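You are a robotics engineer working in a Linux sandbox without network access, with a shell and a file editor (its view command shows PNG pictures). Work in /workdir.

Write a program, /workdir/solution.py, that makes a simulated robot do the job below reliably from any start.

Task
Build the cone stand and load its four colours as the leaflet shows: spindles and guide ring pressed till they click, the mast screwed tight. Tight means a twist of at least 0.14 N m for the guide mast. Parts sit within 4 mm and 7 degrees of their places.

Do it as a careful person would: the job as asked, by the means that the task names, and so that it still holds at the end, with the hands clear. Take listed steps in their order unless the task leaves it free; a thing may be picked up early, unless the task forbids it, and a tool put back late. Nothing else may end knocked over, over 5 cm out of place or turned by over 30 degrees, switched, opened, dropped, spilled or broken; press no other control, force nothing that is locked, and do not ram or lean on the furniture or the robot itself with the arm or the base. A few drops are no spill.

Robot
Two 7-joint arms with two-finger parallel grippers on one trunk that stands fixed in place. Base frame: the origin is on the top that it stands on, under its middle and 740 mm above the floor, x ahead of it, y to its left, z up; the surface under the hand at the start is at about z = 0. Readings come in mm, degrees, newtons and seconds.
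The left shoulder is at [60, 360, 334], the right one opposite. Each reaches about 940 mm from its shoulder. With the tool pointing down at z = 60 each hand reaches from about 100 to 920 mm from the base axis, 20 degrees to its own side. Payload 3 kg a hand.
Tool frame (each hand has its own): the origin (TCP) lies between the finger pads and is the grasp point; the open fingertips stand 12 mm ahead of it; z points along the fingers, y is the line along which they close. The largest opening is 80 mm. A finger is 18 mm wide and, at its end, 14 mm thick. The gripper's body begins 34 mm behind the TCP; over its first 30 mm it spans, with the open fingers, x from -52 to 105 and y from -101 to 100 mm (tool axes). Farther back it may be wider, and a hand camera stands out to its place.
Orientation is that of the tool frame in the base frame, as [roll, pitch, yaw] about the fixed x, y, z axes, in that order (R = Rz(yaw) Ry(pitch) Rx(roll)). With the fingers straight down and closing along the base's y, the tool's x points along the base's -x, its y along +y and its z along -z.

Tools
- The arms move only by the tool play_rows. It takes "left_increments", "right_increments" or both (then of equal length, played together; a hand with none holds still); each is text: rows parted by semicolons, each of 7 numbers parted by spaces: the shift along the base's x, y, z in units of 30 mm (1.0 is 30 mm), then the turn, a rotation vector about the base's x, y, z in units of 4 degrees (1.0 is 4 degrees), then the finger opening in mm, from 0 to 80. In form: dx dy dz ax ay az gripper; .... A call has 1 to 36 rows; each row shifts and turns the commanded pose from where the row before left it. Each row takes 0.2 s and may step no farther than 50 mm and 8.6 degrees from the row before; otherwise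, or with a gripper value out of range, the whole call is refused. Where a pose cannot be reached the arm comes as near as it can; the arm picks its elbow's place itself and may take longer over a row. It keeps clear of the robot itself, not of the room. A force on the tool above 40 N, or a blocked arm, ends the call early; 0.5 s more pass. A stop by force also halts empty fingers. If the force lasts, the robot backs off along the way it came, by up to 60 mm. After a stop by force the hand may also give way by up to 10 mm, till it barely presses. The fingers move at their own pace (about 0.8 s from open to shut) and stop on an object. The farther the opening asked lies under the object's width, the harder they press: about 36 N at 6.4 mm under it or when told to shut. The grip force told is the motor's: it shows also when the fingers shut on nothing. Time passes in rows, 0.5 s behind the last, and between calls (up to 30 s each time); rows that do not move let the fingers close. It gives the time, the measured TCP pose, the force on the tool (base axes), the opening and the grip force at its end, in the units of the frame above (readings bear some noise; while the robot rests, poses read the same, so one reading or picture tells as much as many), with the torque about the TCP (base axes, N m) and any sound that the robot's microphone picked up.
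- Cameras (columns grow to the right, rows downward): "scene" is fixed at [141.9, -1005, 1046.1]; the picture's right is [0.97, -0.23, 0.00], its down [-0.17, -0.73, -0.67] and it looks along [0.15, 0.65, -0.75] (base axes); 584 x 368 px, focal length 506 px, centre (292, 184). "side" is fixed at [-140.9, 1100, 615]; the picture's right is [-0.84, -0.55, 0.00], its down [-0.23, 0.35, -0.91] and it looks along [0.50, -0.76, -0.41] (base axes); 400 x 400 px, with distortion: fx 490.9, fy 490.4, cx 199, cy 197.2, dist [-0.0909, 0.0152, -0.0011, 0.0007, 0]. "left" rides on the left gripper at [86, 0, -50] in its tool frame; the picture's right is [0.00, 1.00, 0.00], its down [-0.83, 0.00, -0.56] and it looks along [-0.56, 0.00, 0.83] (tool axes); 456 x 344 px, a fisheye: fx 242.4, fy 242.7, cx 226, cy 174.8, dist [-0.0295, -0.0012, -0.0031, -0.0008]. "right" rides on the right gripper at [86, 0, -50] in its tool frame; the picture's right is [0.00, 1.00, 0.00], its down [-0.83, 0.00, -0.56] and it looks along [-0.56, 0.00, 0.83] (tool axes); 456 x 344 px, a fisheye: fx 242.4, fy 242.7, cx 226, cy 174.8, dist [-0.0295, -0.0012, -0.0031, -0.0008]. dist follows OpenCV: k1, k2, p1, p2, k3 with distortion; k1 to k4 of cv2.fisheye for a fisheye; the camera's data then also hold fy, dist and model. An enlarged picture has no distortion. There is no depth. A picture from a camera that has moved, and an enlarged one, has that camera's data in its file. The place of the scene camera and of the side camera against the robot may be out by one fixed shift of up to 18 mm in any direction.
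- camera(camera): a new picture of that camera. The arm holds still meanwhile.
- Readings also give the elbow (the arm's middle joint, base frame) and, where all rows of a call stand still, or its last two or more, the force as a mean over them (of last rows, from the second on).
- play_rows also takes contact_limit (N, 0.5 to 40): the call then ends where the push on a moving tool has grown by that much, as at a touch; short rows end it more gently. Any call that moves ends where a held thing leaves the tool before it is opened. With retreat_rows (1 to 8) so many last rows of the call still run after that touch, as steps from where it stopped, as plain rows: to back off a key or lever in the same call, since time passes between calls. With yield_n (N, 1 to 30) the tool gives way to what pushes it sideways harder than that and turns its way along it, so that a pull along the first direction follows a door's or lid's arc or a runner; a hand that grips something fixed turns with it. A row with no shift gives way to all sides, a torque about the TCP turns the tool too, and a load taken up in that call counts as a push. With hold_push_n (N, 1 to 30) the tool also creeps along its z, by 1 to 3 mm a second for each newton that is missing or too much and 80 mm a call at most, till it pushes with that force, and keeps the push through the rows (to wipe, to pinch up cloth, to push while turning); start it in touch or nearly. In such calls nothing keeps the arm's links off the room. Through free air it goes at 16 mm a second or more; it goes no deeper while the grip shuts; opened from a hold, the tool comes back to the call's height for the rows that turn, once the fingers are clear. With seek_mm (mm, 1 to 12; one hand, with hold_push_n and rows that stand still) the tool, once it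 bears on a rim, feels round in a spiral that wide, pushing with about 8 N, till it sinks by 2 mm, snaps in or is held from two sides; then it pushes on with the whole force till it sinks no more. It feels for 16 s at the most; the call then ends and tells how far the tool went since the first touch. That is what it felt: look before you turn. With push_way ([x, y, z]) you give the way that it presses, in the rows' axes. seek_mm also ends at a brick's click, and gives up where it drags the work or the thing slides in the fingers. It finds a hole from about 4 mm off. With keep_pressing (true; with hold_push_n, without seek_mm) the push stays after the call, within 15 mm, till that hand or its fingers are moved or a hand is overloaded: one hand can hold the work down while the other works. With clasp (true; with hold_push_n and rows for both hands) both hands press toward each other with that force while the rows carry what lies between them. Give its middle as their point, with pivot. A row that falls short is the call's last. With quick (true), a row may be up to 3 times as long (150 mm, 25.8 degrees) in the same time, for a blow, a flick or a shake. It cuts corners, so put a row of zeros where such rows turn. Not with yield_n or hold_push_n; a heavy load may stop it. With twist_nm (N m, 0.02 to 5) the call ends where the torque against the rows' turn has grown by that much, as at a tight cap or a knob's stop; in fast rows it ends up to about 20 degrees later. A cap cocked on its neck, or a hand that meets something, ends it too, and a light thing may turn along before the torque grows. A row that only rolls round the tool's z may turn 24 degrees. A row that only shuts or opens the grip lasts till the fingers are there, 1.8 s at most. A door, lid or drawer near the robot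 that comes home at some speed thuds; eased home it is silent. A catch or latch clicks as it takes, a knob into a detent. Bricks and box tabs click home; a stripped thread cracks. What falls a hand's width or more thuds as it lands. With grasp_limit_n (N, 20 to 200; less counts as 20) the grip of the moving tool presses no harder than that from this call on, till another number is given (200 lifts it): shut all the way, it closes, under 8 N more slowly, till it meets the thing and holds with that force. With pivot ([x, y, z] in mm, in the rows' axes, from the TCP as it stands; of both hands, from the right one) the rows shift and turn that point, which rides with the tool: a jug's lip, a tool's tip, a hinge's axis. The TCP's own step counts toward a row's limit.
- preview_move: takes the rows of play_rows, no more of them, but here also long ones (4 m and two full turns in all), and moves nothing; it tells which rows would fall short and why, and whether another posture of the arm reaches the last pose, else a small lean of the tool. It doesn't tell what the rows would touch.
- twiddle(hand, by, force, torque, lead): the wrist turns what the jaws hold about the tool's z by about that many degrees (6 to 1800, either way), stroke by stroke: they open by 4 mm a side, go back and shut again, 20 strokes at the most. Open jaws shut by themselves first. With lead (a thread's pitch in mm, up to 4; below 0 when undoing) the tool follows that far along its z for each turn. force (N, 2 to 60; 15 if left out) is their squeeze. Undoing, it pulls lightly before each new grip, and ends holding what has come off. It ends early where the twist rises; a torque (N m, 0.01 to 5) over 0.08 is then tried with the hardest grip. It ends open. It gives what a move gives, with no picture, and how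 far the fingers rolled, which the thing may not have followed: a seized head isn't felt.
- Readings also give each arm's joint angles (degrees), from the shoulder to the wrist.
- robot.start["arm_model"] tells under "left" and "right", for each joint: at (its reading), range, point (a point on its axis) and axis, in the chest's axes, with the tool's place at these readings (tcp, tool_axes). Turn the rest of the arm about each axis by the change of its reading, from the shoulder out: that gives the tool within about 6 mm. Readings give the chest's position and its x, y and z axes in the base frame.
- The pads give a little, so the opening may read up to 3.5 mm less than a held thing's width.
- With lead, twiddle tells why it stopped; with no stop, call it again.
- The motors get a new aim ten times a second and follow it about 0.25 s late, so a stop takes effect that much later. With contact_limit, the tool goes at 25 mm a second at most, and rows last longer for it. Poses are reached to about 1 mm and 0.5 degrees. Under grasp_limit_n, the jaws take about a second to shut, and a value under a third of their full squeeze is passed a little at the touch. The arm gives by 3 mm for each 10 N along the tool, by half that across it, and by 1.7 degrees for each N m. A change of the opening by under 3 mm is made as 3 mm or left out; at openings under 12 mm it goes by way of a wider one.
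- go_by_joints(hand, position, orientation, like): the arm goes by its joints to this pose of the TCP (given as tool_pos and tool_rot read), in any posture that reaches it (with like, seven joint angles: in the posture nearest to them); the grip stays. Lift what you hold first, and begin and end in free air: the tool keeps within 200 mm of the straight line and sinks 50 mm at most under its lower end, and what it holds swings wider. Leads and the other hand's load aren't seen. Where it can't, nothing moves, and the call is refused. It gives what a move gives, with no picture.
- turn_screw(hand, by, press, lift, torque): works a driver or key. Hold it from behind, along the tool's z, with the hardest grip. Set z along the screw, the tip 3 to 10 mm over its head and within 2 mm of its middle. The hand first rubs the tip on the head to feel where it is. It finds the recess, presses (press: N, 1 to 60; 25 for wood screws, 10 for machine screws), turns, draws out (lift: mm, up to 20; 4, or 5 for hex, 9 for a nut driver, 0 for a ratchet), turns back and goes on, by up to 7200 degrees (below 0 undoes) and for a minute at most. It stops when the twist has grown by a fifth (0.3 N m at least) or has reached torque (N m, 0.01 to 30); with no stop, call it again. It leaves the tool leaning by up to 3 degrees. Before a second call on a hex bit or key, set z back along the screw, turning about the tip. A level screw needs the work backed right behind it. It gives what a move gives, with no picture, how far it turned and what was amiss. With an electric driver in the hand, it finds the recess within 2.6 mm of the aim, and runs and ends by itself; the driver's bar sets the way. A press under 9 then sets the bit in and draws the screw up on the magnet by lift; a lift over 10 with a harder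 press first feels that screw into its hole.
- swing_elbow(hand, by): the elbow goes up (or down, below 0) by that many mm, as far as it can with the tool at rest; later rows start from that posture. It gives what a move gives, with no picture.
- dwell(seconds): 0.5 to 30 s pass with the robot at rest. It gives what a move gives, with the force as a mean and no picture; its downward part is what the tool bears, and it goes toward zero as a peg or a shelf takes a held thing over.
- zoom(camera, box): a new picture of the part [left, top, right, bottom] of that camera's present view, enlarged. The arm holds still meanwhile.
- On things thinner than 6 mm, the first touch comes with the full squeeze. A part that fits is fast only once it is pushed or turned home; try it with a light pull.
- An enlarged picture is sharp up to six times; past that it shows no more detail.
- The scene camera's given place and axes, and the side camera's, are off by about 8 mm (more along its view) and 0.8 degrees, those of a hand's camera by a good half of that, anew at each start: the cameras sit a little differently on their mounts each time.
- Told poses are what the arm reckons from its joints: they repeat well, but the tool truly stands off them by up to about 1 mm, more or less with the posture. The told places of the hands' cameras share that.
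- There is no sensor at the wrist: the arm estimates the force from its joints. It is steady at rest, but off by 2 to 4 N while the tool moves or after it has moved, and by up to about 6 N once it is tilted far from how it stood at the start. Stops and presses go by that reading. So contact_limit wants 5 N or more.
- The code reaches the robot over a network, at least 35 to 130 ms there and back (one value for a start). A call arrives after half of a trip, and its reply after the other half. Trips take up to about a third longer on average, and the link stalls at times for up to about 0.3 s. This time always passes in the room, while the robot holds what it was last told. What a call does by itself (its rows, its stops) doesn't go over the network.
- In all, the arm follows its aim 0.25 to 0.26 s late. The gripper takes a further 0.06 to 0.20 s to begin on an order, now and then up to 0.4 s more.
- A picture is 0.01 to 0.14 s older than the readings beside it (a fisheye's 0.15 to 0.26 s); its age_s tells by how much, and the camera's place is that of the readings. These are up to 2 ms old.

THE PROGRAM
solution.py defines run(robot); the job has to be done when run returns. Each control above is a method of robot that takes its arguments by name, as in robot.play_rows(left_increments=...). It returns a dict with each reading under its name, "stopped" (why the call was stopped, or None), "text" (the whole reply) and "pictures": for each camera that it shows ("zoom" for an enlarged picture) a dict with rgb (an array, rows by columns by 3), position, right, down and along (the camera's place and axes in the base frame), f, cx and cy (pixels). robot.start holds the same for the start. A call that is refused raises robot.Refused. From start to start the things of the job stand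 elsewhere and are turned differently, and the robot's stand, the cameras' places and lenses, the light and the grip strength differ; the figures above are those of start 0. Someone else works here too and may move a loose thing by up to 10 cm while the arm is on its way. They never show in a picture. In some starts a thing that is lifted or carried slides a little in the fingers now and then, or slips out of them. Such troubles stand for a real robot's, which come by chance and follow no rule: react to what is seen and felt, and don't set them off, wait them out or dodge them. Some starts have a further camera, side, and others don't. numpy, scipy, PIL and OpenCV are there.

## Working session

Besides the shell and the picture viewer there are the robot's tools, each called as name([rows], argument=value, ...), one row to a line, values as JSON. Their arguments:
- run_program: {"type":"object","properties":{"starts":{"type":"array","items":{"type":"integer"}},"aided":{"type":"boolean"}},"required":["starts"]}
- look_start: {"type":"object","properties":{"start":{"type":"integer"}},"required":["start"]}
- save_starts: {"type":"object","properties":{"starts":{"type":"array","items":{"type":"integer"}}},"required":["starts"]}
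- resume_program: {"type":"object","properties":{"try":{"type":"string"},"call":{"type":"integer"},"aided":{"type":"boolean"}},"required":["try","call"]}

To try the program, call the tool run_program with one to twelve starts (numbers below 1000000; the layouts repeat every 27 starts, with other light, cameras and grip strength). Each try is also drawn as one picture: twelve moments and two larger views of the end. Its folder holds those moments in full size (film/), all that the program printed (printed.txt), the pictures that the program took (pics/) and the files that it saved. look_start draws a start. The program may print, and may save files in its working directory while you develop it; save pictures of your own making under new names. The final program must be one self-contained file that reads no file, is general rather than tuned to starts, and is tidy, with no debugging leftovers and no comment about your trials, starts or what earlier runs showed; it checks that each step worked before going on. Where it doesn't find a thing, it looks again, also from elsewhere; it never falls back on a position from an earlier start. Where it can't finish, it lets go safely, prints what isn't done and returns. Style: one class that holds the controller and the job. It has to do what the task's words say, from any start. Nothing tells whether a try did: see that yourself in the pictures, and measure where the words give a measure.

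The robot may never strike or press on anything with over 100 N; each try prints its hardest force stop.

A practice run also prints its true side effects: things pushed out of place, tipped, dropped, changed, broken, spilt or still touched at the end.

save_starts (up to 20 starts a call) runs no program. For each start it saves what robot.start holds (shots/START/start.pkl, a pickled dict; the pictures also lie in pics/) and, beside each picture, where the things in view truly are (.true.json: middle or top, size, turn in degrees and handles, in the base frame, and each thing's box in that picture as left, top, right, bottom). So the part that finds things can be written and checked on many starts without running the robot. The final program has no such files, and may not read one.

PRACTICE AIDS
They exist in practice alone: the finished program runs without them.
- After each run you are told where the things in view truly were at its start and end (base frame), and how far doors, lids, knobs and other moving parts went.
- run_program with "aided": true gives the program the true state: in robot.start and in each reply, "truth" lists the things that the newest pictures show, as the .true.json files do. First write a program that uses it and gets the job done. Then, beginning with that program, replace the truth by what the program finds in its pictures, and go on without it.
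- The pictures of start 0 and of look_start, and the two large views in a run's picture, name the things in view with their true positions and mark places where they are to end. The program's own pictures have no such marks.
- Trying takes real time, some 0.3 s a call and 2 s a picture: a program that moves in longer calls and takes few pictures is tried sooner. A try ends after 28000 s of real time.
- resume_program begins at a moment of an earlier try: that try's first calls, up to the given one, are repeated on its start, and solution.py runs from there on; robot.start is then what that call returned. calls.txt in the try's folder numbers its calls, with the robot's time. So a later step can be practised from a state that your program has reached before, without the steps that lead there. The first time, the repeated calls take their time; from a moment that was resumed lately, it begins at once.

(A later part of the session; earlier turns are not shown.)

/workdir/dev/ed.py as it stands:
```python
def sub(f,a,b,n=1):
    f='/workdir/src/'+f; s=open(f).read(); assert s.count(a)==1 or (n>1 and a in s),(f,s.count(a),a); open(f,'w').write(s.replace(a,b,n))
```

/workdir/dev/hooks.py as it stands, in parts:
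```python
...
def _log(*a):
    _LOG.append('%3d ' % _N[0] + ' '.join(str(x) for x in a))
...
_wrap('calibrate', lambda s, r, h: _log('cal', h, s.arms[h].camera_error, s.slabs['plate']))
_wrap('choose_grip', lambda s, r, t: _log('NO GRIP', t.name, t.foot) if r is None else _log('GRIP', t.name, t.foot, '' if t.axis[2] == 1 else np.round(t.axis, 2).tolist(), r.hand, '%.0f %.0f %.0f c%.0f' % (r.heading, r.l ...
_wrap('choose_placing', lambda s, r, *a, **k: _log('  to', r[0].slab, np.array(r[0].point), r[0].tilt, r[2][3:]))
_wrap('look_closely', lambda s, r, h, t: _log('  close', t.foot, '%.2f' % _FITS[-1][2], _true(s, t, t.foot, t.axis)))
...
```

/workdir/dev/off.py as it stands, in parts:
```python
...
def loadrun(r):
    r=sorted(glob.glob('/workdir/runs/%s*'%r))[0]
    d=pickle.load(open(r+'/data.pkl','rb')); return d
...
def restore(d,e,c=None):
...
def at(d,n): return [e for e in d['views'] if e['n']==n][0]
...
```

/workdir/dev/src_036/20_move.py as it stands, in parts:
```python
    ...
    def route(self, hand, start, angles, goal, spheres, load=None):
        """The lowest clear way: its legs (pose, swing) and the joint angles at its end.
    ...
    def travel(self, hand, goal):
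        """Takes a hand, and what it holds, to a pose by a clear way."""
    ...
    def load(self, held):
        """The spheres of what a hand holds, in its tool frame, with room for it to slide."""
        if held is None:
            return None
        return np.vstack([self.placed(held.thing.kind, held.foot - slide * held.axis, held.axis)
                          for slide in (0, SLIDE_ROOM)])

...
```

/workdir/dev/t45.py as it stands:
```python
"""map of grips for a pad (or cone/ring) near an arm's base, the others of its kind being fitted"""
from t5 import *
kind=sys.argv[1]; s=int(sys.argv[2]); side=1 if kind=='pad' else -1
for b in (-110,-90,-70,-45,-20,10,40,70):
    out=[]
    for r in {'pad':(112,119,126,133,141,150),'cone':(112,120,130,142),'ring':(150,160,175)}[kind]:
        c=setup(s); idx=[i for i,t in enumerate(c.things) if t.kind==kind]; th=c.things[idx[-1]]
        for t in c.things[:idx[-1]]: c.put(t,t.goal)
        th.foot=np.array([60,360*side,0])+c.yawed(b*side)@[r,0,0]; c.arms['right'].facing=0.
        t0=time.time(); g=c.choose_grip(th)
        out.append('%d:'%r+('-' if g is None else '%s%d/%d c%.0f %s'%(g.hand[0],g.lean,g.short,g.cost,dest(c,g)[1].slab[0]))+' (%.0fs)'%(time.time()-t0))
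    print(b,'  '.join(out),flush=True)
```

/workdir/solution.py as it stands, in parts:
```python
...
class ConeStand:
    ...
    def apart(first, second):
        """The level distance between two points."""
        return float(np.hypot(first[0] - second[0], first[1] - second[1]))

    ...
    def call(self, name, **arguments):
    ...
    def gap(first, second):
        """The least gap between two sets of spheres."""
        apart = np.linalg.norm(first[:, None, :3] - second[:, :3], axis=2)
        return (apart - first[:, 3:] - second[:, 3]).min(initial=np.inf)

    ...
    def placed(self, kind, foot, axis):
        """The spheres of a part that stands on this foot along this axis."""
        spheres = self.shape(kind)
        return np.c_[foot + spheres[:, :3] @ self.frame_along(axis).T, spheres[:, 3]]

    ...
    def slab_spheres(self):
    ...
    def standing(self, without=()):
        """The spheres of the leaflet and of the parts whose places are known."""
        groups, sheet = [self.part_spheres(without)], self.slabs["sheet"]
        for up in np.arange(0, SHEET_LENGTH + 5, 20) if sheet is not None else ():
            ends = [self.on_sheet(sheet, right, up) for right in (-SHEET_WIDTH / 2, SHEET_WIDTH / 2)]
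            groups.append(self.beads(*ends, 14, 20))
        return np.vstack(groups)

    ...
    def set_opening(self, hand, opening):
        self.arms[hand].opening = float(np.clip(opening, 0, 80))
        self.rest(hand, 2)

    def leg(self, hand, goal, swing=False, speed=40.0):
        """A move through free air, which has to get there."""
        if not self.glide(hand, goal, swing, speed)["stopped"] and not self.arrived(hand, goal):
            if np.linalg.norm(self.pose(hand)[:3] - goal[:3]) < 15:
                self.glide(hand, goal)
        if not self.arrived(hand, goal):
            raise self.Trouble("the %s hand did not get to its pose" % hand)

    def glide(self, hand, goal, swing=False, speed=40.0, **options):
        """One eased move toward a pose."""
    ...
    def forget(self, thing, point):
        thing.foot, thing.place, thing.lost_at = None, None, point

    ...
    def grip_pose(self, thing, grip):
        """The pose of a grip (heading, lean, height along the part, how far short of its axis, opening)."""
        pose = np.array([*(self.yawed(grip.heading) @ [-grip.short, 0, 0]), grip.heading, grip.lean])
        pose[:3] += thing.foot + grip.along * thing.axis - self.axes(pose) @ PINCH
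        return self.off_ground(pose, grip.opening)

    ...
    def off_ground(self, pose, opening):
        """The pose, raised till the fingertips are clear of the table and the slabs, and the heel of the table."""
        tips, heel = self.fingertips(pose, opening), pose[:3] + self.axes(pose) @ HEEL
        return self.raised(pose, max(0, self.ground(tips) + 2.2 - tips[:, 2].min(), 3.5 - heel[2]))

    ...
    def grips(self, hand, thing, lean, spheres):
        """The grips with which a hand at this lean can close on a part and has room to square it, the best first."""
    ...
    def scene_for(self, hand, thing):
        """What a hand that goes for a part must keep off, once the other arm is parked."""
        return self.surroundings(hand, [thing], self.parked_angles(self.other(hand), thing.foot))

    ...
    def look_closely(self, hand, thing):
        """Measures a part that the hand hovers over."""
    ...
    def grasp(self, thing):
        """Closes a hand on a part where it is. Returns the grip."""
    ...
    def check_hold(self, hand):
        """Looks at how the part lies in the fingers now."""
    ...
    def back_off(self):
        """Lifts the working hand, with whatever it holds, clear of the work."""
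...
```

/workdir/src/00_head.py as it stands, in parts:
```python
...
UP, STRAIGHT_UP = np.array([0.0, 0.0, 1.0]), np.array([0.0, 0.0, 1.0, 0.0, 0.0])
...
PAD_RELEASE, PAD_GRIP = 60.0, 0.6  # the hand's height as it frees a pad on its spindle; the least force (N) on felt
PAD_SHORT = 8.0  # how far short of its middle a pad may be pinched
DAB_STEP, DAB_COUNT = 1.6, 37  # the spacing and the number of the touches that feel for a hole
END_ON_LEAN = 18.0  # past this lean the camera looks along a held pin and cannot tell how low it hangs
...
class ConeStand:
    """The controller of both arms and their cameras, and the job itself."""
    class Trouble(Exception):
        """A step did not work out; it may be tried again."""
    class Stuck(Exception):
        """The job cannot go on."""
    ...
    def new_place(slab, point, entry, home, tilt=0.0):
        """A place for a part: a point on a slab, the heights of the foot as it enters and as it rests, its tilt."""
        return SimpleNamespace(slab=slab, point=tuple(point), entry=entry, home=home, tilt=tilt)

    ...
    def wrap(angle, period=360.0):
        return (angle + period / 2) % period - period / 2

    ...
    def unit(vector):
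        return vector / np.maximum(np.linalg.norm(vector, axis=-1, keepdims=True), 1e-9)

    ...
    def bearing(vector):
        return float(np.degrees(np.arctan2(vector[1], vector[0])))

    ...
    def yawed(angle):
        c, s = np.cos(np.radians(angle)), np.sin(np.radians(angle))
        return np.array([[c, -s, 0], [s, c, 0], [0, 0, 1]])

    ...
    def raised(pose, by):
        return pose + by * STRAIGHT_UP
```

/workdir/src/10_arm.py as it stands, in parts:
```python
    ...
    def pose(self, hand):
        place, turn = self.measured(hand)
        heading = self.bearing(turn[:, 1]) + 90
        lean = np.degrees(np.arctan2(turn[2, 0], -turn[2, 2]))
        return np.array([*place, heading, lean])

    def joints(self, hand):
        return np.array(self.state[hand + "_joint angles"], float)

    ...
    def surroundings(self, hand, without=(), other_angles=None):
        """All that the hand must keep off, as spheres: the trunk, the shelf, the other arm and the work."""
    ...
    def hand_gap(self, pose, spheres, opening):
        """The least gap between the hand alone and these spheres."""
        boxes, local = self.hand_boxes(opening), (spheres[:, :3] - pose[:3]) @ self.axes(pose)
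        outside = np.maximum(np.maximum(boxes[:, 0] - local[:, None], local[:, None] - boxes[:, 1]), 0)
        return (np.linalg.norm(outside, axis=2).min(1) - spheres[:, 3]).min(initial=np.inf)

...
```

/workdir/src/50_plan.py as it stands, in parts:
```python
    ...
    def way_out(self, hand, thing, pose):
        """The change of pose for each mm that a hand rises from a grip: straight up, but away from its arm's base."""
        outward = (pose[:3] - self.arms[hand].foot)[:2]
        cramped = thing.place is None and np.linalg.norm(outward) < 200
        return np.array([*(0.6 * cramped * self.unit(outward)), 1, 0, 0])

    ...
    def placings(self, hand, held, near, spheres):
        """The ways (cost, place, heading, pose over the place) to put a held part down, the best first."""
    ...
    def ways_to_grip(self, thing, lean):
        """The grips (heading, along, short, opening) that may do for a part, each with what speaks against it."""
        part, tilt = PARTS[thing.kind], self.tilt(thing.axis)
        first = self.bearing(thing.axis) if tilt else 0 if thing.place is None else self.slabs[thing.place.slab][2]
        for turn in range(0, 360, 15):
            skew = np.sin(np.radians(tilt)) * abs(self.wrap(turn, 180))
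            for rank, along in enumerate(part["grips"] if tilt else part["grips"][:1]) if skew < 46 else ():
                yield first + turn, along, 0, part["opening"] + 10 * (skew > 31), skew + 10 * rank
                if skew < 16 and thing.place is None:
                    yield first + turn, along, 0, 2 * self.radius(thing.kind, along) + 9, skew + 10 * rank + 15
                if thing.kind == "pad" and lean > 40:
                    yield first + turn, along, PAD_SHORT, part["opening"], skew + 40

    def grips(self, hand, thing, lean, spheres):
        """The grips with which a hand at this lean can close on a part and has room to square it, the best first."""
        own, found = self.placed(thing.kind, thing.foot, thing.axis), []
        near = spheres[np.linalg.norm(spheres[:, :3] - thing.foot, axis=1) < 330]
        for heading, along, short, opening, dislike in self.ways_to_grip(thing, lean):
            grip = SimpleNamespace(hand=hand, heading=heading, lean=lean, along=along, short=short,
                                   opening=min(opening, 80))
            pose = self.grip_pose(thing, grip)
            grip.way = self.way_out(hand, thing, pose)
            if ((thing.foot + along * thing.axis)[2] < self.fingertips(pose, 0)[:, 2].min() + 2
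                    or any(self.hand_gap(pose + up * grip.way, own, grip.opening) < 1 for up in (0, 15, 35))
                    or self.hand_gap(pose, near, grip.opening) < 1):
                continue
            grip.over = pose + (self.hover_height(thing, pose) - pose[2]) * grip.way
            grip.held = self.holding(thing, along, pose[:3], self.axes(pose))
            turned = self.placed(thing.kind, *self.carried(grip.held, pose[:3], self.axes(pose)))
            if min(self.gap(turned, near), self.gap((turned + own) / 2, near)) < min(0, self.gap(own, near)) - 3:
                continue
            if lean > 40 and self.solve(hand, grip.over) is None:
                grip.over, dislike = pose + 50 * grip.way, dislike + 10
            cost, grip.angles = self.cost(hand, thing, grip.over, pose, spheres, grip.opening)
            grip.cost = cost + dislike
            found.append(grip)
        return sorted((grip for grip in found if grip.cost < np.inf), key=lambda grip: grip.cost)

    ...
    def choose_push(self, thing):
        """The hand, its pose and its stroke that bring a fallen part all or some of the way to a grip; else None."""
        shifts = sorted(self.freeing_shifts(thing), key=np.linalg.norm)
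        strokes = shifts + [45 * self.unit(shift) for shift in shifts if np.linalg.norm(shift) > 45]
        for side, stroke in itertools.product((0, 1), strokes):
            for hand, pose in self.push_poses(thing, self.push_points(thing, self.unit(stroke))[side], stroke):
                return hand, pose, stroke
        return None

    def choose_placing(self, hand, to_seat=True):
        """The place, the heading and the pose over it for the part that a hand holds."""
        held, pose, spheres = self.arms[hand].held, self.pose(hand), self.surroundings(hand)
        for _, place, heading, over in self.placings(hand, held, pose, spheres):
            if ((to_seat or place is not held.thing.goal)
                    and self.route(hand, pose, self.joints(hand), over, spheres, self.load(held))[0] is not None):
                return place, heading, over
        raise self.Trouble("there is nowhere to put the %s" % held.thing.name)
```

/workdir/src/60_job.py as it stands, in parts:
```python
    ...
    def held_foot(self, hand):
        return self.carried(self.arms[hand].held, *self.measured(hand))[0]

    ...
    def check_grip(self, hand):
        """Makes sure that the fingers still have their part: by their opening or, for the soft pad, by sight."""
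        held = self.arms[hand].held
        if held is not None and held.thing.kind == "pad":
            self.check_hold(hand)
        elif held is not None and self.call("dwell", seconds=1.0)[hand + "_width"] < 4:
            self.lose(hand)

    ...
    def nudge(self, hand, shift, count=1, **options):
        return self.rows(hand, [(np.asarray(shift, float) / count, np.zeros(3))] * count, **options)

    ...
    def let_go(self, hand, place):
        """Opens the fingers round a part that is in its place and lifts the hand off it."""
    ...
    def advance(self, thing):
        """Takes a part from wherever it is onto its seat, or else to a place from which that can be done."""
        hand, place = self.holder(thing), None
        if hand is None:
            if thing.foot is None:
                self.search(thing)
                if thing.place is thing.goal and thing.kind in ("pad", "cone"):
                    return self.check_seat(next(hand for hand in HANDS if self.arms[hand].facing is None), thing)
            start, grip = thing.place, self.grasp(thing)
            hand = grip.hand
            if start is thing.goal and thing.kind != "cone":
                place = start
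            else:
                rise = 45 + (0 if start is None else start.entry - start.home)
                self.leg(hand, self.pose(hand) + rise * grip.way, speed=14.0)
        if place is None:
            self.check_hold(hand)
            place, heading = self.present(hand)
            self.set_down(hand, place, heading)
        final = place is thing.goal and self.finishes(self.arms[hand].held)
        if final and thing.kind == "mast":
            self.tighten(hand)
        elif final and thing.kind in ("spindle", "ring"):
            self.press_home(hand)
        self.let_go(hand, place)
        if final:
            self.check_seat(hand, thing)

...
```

```bash
cd /workdir; python - <<'E'
import sys; sys.path.insert(0,'dev')
from ed import sub
sub('00_head.py','''PAD_SHORT = 8.0  # how far short of its middle a pad may be pinched
''','''PAD_SHORTS, PAD_DRAG = (6, 11), 50.0  # a pad by an arm's base is pinched this far short of its middle and dragged out
''')
sub('50_plan.py','''            skew = np.sin(np.radians(tilt)) * abs(self.wrap(turn, 180))
''','''            if thing.kind == "pad" and lean > 45:
                yield from ((first + turn, part["grips"][0], by, part["opening"], 20 * by) for by in PAD_SHORTS)
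                continue
            skew = np.sin(np.radians(tilt)) * abs(self.wrap(turn, 180))
''')
sub('50_plan.py','''                if thing.kind == "pad" and lean > 40:
                    yield first + turn, along, PAD_SHORT, part["opening"], skew + 40
''','')
sub('50_plan.py','''            grip.way = self.way_out(hand, thing, pose)
''','''            grip.way, grip.drag = self.way_out(hand, thing, pose), self.yawed(heading) @ [-PAD_DRAG * (short > 0), 0, 0]
''')
sub('50_plan.py','''                    or self.hand_gap(pose, near, grip.opening) < 1):
''','''                    or any(self.hand_gap(one, near, grip.opening) < 1
                           for one in np.linspace(pose, pose + [*grip.drag, 0, 0], 4 if short else 1))):
''')
sub('60_job.py','''            hand = grip.hand
            if start is thing.goal and thing.kind != "cone":
''','''            hand = grip.hand
            if grip.short:
                self.nudge(hand, grip.drag, 10, contact_limit=10)
                return self.let_go(hand, self.new_place("table", self.held_foot(hand)[:2], 0, 0))
            if start is thing.goal and thing.kind != "cone":
''')
sub('50_plan.py','''        """The place, the heading and the pose over it for the part that a hand holds."""''','''        """The place, the heading and the pose over it for the part that a hand holds; None if there is no way."""''')
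sub('50_plan.py','''        raise self.Trouble("there is nowhere to put the %s" % held.thing.name)
''','''        return None
''')
sub('60_job.py','''        held = self.arms[hand].held
        for _ in range(4):
            place, heading, over = self.choose_placing(hand, to_seat)
''','''        arm, held = self.arms[hand], self.arms[hand].held
        for _ in range(4):
            placing = self.choose_placing(hand, to_seat)
            if placing is None:
                self.travel(hand, self.home(hand, -arm.side * self.bearing(self.pose(hand)[:3] - arm.foot)))
                continue
            place, heading, over = placing
''')
E
awk 'length>120' src/*.py
sed -i "s/_wrap('choose_placing', lambda s, r, \*a, \*\*k: _log(/_wrap('choose_placing', lambda s, r, *a, **k: _log('  NOWHERE') if r is None else _log(/; s/'%.0f %.0f %.0f c%.0f' % (r.heading, r.lean, r.along, r.cost)/'%.0f %.0f %.0f s%.0f c%.0f' % (r.heading, r.lean, r.along, r.short, r.cost)/" dev/hooks.py
cd dev; cat > /tmp/t.py <<'E'
import sys; sys.path.insert(0,'/workdir/dev')
from off import *
d=loadrun('042_start136'); e=at(d,94); c,v=restore(d,e); h='right'; arm=c.arms[h]; arm.opening=52.5
held=arm.held; sp=c.surroundings(h); pose=c.pose(h)
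home=c.home(h,-arm.side*c.bearing(pose[:3]-arm.foot)); legs,ang=c.route(h,pose,c.joints(h),home,sp,c.load(held)); print(home,legs)
if legs is not None:
  for cost,place,heading,over in c.placings(h,held,home,sp):
    print(round(cost),place.slab,place.point,heading,over,c.route(h,home,ang,over,sp,c.load(held))[0] is not None)
E
python /tmp/t.py; sed -i "s/(112,119,126,133,141,150)/(113,117,122,130,138,144,150)/" t45.py; timeout 500 python t45.py pad 0
```

```text
[220.4   70.89 370.   249.58   0.  ] [(array([320.6, 340. , 189. , 254.7,  -0.1]), False), (array([335.99, 315.95, 279.59, 254.7 ,  -0.1 ]), False), (array([220.4 ,  70.89, 370.  , 249.58,   0.  ]), True)]
2 plate (50.0, -50.0) 153.65030123305525 [386.34  -7.03 140.01 153.65  -3.53] True
2 plate (50.0, -50.0) 303.65030123305525 [387.65 -16.18 140.01 303.65  -3.53] True
2 plate (50.0, -50.0) 138.65030123305525 [387.54  -6.69 140.01 138.65  -3.53] True
3 plate (50.0, -50.0) 318.65030123305525 [388.9  -16.16 140.01 318.65  -3.53] True
3 plate (50.0, -50.0) 333.65030123305525 [390.1  -15.82 140.01 333.65  -3.53] True
3 plate (50.0, -50.0) 348.65030123305525 [391.18 -15.19 140.01 348.65  -3.53] True
153 table (np.float64(540.0), np.float64(-425.0)) 300 [ 539.13 -429.7    96.01  300.     -3.53] True
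154 table (np.float64(540.0), np.float64(-375.0)) 330 [ 541.6  -379.51   96.01  330.     -3.53] True
154 table (np.float64(540.0), np.float64(-425.0)) 330 [ 541.6  -429.51   96.01  330.     -3.53] True
154 table (np.float64(540.0), np.float64(-375.0)) 300 [ 539.13 -379.7    96.01  300.     -3.53] True
155 table (np.float64(540.0), np.float64(-375.0)) 0 [ 543.64 -378.11   96.01    0.     -3.53] True
155 table (np.float64(540.0), np.float64(-425.0)) 0 [ 543.64 -428.11   96.01    0.     -3.53] False
-110 113:- (1s)  117:- (1s)  122:- (1s)  130:- (1s)  138:- (1s)  144:l50/11 c259 t (6s)  150:l50/6 c154 t (2s)
-90 113:- (1s)  117:- (1s)  122:- (1s)  130:- (1s)  138:r50/11 c303 t (2s)  144:r42/0 c98 p (2s)  150:l42/0 c70 p (2s)
-70 113:- (1s)  117:- (1s)  122:l50/11 c253 t (2s)  130:l50/6 c153 t (2s)  138:r-22/0 c102 p (1s)  144:l42/0 c72 p (2s)  150:l42/0 c38 p (2s)
-45 113:- (1s)  117:- (1s)  122:l50/11 c253 t (1s)  130:l50/6 c155 t (1s)  138:l50/11 c256 t (1s)  144:l42/0 c71 p (2s)  150:l42/0 c40 p (2s)
-20 113:- (1s)  117:l50/11 c257 t (2s)  122:l50/6 c157 t (1s)  130:l50/6 c152 t (1s)  138:r-22/0 c83 p (1s)  144:l42/0 c73 p (2s)  150:l42/0 c39 p (2s)
10 113:- (1s)  117:l50/11 c257 t (1s)  122:l50/6 c157 t (1s)  130:l50/6 c152 t (2s)  138:l50/6 c151 t (2s)  144:l42/0 c73 p (1s)  150:l42/0 c39 p (1s)
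40 113:- (1s)  117:l50/11 c257 t (1s)  122:l50/6 c157 t (1s)  130:l50/6 c152 t (1s)  138:l50/6 c151 t (1s)  144:l42/0 c73 p (1s)  150:l42/0 c39 p (2s)
70 113:- (1s)  117:l50/11 c257 t (1s)  122:l50/6 c157 t (1s)  130:l50/6 c152 t (1s)  138:l50/6 c151 t (1s)  144:l42/0 c72 p (1s)  150:l42/0 c38 p (2s)
```

```bash
cd /workdir; sed -i 's/PAD_SHORTS, PAD_DRAG = (6, 11), 50.0/PAD_SHORTS, PAD_DRAG = (6, 11), 32.0/' src/00_head.py; cat > dev/cramp.py <<'E'


_next = ConeStand.next_part
_TARGETS = [(-70, 121), (15, 119), (-45, 127), (50, 124), (-20, 134), (-60, 119), (0, 122), (-76, 125)]
def _next2(self):
    pad = _next(self); h = 'left'; base = self.arms[h].foot
    if pad.kind == 'cone': raise self.Stuck('test over')
    if pad.kind != 'pad' or pad.foot is None or hasattr(pad, 'cramped'): return pad
    pad.cramped = True
    n = sum(hasattr(t, 'cramped') for t in self.things) - 1 + 4 * (int(self.robot.start['left_tool_pos'][0]) % 2)
    b, r = _TARGETS[n]; out = self.yawed(b)[:, 0]
    try:
        self.choose_grip = lambda t: (self.grips(h, t, 22, self.scene_for(h, t)) or self.grips(h, t, 42, self.scene_for(h, t)))[0]
        g = self.grasp(pad)
        self.leg(h, self.pose(h) + 45 * g.way, speed=14.0); self.check_hold(h)
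        held = self.arms[h].held
        for rr in (200, 185, 170, 215):
            pl = self.new_place('table', (base + rr * out)[:2], 45, 0)
            if self.gap(self.placed('pad', self.at(pl, 0), UP), np.vstack([self.standing(), self.slab_spheres()])) > 5: break
        # carried with the hand leaning, so it is let fall from just over the table
        pose = self.off_ground(np.array([*pl.point, 0, b + 180, max(g.lean, 30.)]), 74)
        self.travel(h, pose + [*(40 * out[:2]), 100, 0, 0]); self.glide(h, self.raised(pose, 3), contact_limit=8)
        self.arms[h].held = None; self.set_opening(h, 74); self.leg(h, pose + [*(40 * out[:2]), 100, 0, 0], speed=15.)
        pad.foot, pad.axis = self.at(pl, 0), UP
        self.look_closely(h, pad)
        g = SimpleNamespace(heading=self.bearing(base - pad.foot), lean=50, along=4.5, short=9, opening=74)
        pose = self.grip_pose(pad, g); self.leg(h, self.raised(pose, 40)); self.glide(h, pose, contact_limit=10)
        self.set_opening(h, 52.5); self.call('dwell', seconds=0.7)
        self.glide(h, pose + [*(self.unit(base - pad.foot)[:2] * (self.apart(pad.foot, base) - r)), 0, 0, 0], contact_limit=15)
        self.set_opening(h, 74); self.leg(h, self.pose(h) + [*(60 * out[:2]), 100, 0, 0], speed=15.)
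        _log('CRAMPED', b, r)
    except (self.Trouble, IndexError) as e:
        print(b, r, 'setup failed', e); self.back_off()
    del self.choose_grip
    if self.arms[h].held is None: self.forget(pad, base + r * out)
    pad.tried = []
    return pad
ConeStand.next_part = _next2
E
cat src/*.py dev/hooks.py dev/cramp.py > solution.py
```

```text
(no output)
```

run_program(starts=[139,136,133], aided=true)

```text
start 139: the program ran to its end; ended at 1546 s after 636 calls; force stops 0; side effects: none; picture: runs/043_start139/film.png
truly, at the start (base frame, mm): cone stand base middle [368.0, 7.0, 8.0], turned -110.0 degrees; felt pad middle [300.0, 289.0, 5.0], turned -95.0 degrees; red embroidery cone middle [405.0, -175.0, 50.0], turned -87.0 degrees; felt pad middle [298.0, 380.0, 5.0], turned -78.0 degrees; yellow embroidery cone middle [319.0, -259.0, 50.0], turned -93.0 degrees; felt pad middle [441.0, 299.0, 5.0], turned -68.0 degrees; green embroidery cone middle [441.0, -267.0, 50.0], turned -54.0 degrees; felt pad middle [380.0, 415.0, 5.0], turned -83.0 degrees; blue embroidery cone middle [304.0, -167.0, 50.0], turned -85.0 degrees; cone spindle middle [217.0, 210.0, 52.0], turned -99.0 degrees; cone spindle middle [267.0, 202.0, 52.0], turned -99.0 degrees; cone spindle middle [316.0, 195.0, 52.0], turned -99.0 degrees; cone spindle middle [366.0, 187.0, 52.0], turned -99.0 degrees; guide mast middle [415.0, 180.0, 95.0], turned -99.0 degrees; guide ring middle [278.0, -417.0, 13.0], turned -113.0 degrees; cone stand leaflet middle [647.0, 53.0, 133.0], turned -87.0 degrees
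truly, at the end (base frame, mm): cone stand base middle [368.0, 6.0, 8.0], turned -110.0 degrees; felt pad middle [304.0, -24.0, 20.0], turned 145.0 degrees; red embroidery cone middle [405.0, -175.0, 50.0], turned -87.0 degrees; felt pad middle [431.0, 37.0, 20.0], turned -125.0 degrees; yellow embroidery cone middle [319.0, -259.0, 50.0], turned -93.0 degrees; felt pad middle [167.0, 386.0, 5.0], turned -20.0 degrees; green embroidery cone middle [441.0, -267.0, 50.0], turned -54.0 degrees; felt pad middle [147.0, 273.0, 5.0], turned -150.0 degrees; blue embroidery cone middle [304.0, -167.0, 50.0], turned -85.0 degrees; cone spindle middle [304.0, -24.0, 47.0], turned -169.0 degrees; cone spindle middle [338.0, 70.0, 47.0], turned 25.0 degrees; cone spindle middle [398.0, -57.0, 47.0], turned -95.0 degrees; cone spindle middle [432.0, 37.0, 47.0], turned -65.0 degrees; guide mast middle [368.0, 6.0, 90.0], turned 165.0 degrees; guide ring middle [278.0, -417.0, 13.0], turned -113.0 degrees; ribbon reel middle [744.0, 380.0, 11.0], turned -80.0 degrees
Trying again: no hand could get at the felt pad
Trying again: no hand could get at the felt pad
Trying again: no hand could get at the felt pad
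Trying again: no hand could get at the felt pad
Trying again: no hand could get at the felt pad
Trying again: no hand could get at the felt pad
Trying again: no hand could get at the felt pad
Trying again: no hand could get at the felt pad
Trying again: no hand could get at the felt pad
Trying again: no hand could get at the felt pad
Trying again: no hand could get at the felt pad
Trying again: no hand could get at the felt pad
Trying again: no hand could get at the felt pad
Trying again: no hand could get at the felt pad
Stopping: too many attempts at one step
Not done: felt pad, felt pad, red cone, yellow cone, green cone, blue cone, guide ring

start 136: the program ran to its end; ended at 1446 s after 588 calls; force stops 1, the hardest at 40 N; side effects: none; picture: runs/043_start136/film.png
truly, at the start (base frame, mm): cone stand base middle [326.0, 19.0, 8.0], turned -71.0 degrees; felt pad middle [298.0, 281.0, 5.0], turned -91.0 degrees; red embroidery cone middle [412.0, -184.0, 50.0], turned -106.0 degrees; felt pad middle [278.0, 356.0, 5.0], turned -92.0 degrees; yellow embroidery cone middle [190.0, -255.0, 50.0], turned -71.0 degrees; felt pad middle [413.0, 297.0, 5.0], turned -56.0 degrees; green embroidery cone middle [401.0, -272.0, 50.0], turned -78.0 degrees; felt pad middle [380.0, 422.0, 5.0], turned -76.0 degrees; blue embroidery cone middle [285.0, -209.0, 50.0], turned -93.0 degrees; cone spindle middle [222.0, 191.0, 52.0], turned -91.0 degrees; cone spindle middle [272.0, 191.0, 52.0], turned -91.0 degrees; cone spindle middle [322.0, 190.0, 52.0], turned -91.0 degrees; cone spindle middle [372.0, 189.0, 52.0], turned -91.0 degrees; guide mast middle [422.0, 189.0, 95.0], turned -91.0 degrees; guide ring middle [273.0, -391.0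, 13.0], turned -92.0 degrees; cone stand leaflet middle [592.0, -13.0, 133.0], turned -99.0 degrees
truly, at the end (base frame, mm): cone stand base middle [326.0, 19.0, 8.0], turned -71.0 degrees; felt pad middle [294.0, -44.0, 20.0], turned -117.0 degrees; red embroidery cone middle [412.0, -184.0, 50.0], turned -106.0 degrees; felt pad middle [210.0, 209.0, 25.0], turned -105.0 degrees; yellow embroidery cone middle [190.0, -255.0, 50.0], turned -71.0 degrees; felt pad middle [357.0, 83.0, 20.0], turned -56.0 degrees; green embroidery cone middle [401.0, -272.0, 50.0], turned -78.0 degrees; felt pad middle [160.0, 395.0, 5.0], turned -74.0 degrees; blue embroidery cone middle [285.0, -209.0, 50.0], turned -93.0 degrees; cone spindle middle [295.0, -44.0, 47.0], turned -116.0 degrees; cone spindle middle [262.0, 50.0, 47.0], turned -26.0 degrees; cone spindle middle [389.0, -12.0, 47.0], turned 154.0 degrees; cone spindle middle [357.0, 83.0, 47.0], turned -26.0 degrees; guide mast middle [326.0, 19.0, 90.0], turned -117.0 degrees; guide ring middle [273.0, -391.0, 13.0], turned -92.0 degrees; ribbon reel middle [744.0, 380.0, 11.0], turned -80.0 degrees
Trying again: no hand could get at the felt pad
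-45 127 setup failed the felt pad is not where it was
Trying again: no hand could get at the felt pad
Trying again: no hand could get at the felt pad
Trying again: no hand could get at the felt pad
Trying again: no hand could get at the felt pad
Trying again: no hand could get at the felt pad
Trying again: no hand could get at the felt pad
Trying again: no hand could get at the felt pad
Trying again: no hand could get at the felt pad
Trying again: no hand could get at the felt pad
Trying again: no hand could get at the felt pad
Trying again: no hand could get at the felt pad
Trying again: no hand could get at the felt pad
Trying again: no hand could get at the felt pad
Stopping: too many attempts at one step
Not done: felt pad, felt pad, red cone, yellow cone, green cone, blue cone, guide ring

start 133: the program ran to its end; ended at 1129 s after 556 calls; force stops 0; side effects: none; picture: runs/043_start133/film.png
truly, at the start (base frame, mm): cone stand base middle [373.0, 37.0, 8.0], turned -92.0 degrees; felt pad middle [201.0, 305.0, 5.0], turned -112.0 degrees; red embroidery cone middle [447.0, -123.0, 50.0], turned -107.0 degrees; felt pad middle [300.0, 380.0, 5.0], turned -118.0 degrees; yellow embroidery cone middle [312.0, -267.0, 50.0], turned -79.0 degrees; felt pad middle [517.0, 278.0, 5.0], turned -62.0 degrees; green embroidery cone middle [411.0, -255.0, 50.0], turned -127.0 degrees; felt pad middle [478.0, 393.0, 5.0], turned -80.0 degrees; blue embroidery cone middle [269.0, -178.0, 50.0], turned -64.0 degrees; cone spindle middle [225.0, 207.0, 52.0], turned -87.0 degrees; cone spindle middle [275.0, 210.0, 52.0], turned -87.0 degrees; cone spindle middle [324.0, 212.0, 52.0], turned -87.0 degrees; cone spindle middle [374.0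, 215.0, 52.0], turned -87.0 degrees; guide mast middle [424.0, 217.0, 95.0], turned -87.0 degrees; guide ring middle [325.0, -418.0, 13.0], turned -86.0 degrees; cone stand leaflet middle [644.0, -54.0, 133.0], turned -77.0 degrees
truly, at the end (base frame, mm): cone stand base middle [373.0, 37.0, 8.0], turned -92.0 degrees; felt pad middle [424.0, 86.0, 20.0], turned -47.0 degrees; red embroidery cone middle [447.0, -123.0, 50.0], turned -107.0 degrees; felt pad middle [421.0, -14.0, 20.0], turned -164.0 degrees; yellow embroidery cone middle [312.0, -267.0, 50.0], turned -79.0 degrees; felt pad middle [321.0, -11.0, 20.0], turned 145.0 degrees; green embroidery cone middle [411.0, -255.0, 50.0], turned -127.0 degrees; felt pad middle [324.0, 89.0, 20.0], turned 76.0 degrees; blue embroidery cone middle [269.0, -178.0, 50.0], turned -64.0 degrees; cone spindle middle [321.0, -11.0, 47.0], turned -137.0 degrees; cone spindle middle [324.0, 89.0, 47.0], turned 43.0 degrees; cone spindle middle [421.0, -14.0, 47.0], turned -77.0 degrees; cone spindle middle [424.0, 86.0, 47.0], turned -137.0 degrees; guide mast middle [373.0, 37.0, 90.0], turned -91.0 degrees; guide ring middle [325.0, -418.0, 13.0], turned -86.0 degrees; yarn cake middle [740.0, 379.0, 550.0], turned -93.0 degrees
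-60 119 setup failed the felt pad slipped out of the left hand
-76 125 setup failed the felt pad is not where it was
Stopping: test over
Not done: red cone, yellow cone, green cone, blue cone, guide ring
```

```bash
cd /workdir && ls && ls runs | tail -20 && wc -l src/*.py && cat dev/lg.sh && cat dev/cramp.py
```

```text
__pycache__
dev
pics
runs
shots
solution.py
src
start0
036_start135
036_start136
036_start137
036_start138
036_start139
036_start140
036_start141
036_start142
037_start132
037_start135
038_start135
039_start135
040_start135
041_start132
041_start135
042_start136
042_start139
043_start133
043_start136
043_start139
   169 src/00_head.py
   267 src/10_arm.py
   231 src/20_move.py
   312 src/30_see.py
   397 src/40_find.py
   263 src/50_plan.py
   401 src/60_job.py
  2040 total
# usage: lg.sh run from to
awk -v a=${2:-0} -v b=${3:-9999} '$1+0>=a && $1+0<=b && $1 ~ /^[0-9]+$/' /workdir/runs/$1*/log.txt | grep -v "  slab " | sed -e 's/; the commanded pose.*//' -e 's/play_rows //' -e 's/stopped in row [0-9]* ([a-z]* hand)://' -e 's/the force on the tool changed by as much as was asked/TOUCH/' -e 's/  */ /g' | cut -c1-${W:-210}


_next = ConeStand.next_part
_TARGETS = [(-70, 121), (15, 119), (-45, 127), (50, 124), (-20, 134), (-60, 119), (0, 122), (-76, 125)]
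def _next2(self):
    pad = _next(self); h = 'left'; base = self.arms[h].foot
    if pad.kind == 'cone': raise self.Stuck('test over')
    if pad.kind != 'pad' or pad.foot is None or hasattr(pad, 'cramped'): return pad
    pad.cramped = True
    n = sum(hasattr(t, 'cramped') for t in self.things) - 1 + 4 * (int(self.robot.start['left_tool_pos'][0]) % 2)
    b, r = _TARGETS[n]; out = self.yawed(b)[:, 0]
    try:
        self.choose_grip = lambda t: (self.grips(h, t, 22, self.scene_for(h, t)) or self.grips(h, t, 42, self.scene_for(h, t)))[0]
        g = self.grasp(pad)
        self.leg(h, self.pose(h) + 45 * g.way, speed=14.0); self.check_hold(h)
        held = self.arms[h].held
        for rr in (200, 185, 170, 215):
            pl = self.new_place('table', (base + rr * out)[:2], 45, 0)
            if self.gap(self.placed('pad', self.at(pl, 0), UP), np.vstack([self.standing(), self.slab_spheres()])) > 5: break
        # carried with the hand leaning, so it is let fall from just over the table
        pose = self.off_ground(np.array([*pl.point, 0, b + 180, max(g.lean, 30.)]), 74)
        self.travel(h, pose + [*(40 * out[:2]), 100, 0, 0]); self.glide(h, self.raised(pose, 3), contact_limit=8)
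        self.arms[h].held = None; self.set_opening(h, 74); self.leg(h, pose + [*(40 * out[:2]), 100, 0, 0], speed=15.)
        pad.foot, pad.axis = self.at(pl, 0), UP
        self.look_closely(h, pad)
        g = SimpleNamespace(heading=self.bearing(base - pad.foot), lean=50, along=4.5, short=9, opening=74)
        pose = self.grip_pose(pad, g); self.leg(h, self.raised(pose, 40)); self.glide(h, pose, contact_limit=10)
        self.set_opening(h, 52.5); self.call('dwell', seconds=0.7)
        self.glide(h, pose + [*(self.unit(base - pad.foot)[:2] * (self.apart(pad.foot, base) - r)), 0, 0, 0], contact_limit=15)
        self.set_opening(h, 74); self.leg(h, self.pose(h) + [*(60 * out[:2]), 100, 0, 0], speed=15.)
        _log('CRAMPED', b, r)
    except (self.Trouble, IndexError) as e:
        print(b, r, 'setup failed', e); self.back_off()
    del self.choose_grip
    if self.arms[h].held is None: self.forget(pad, base + r * out)
    pad.tried = []
    return pad
ConeStand.next_part = _next2
```

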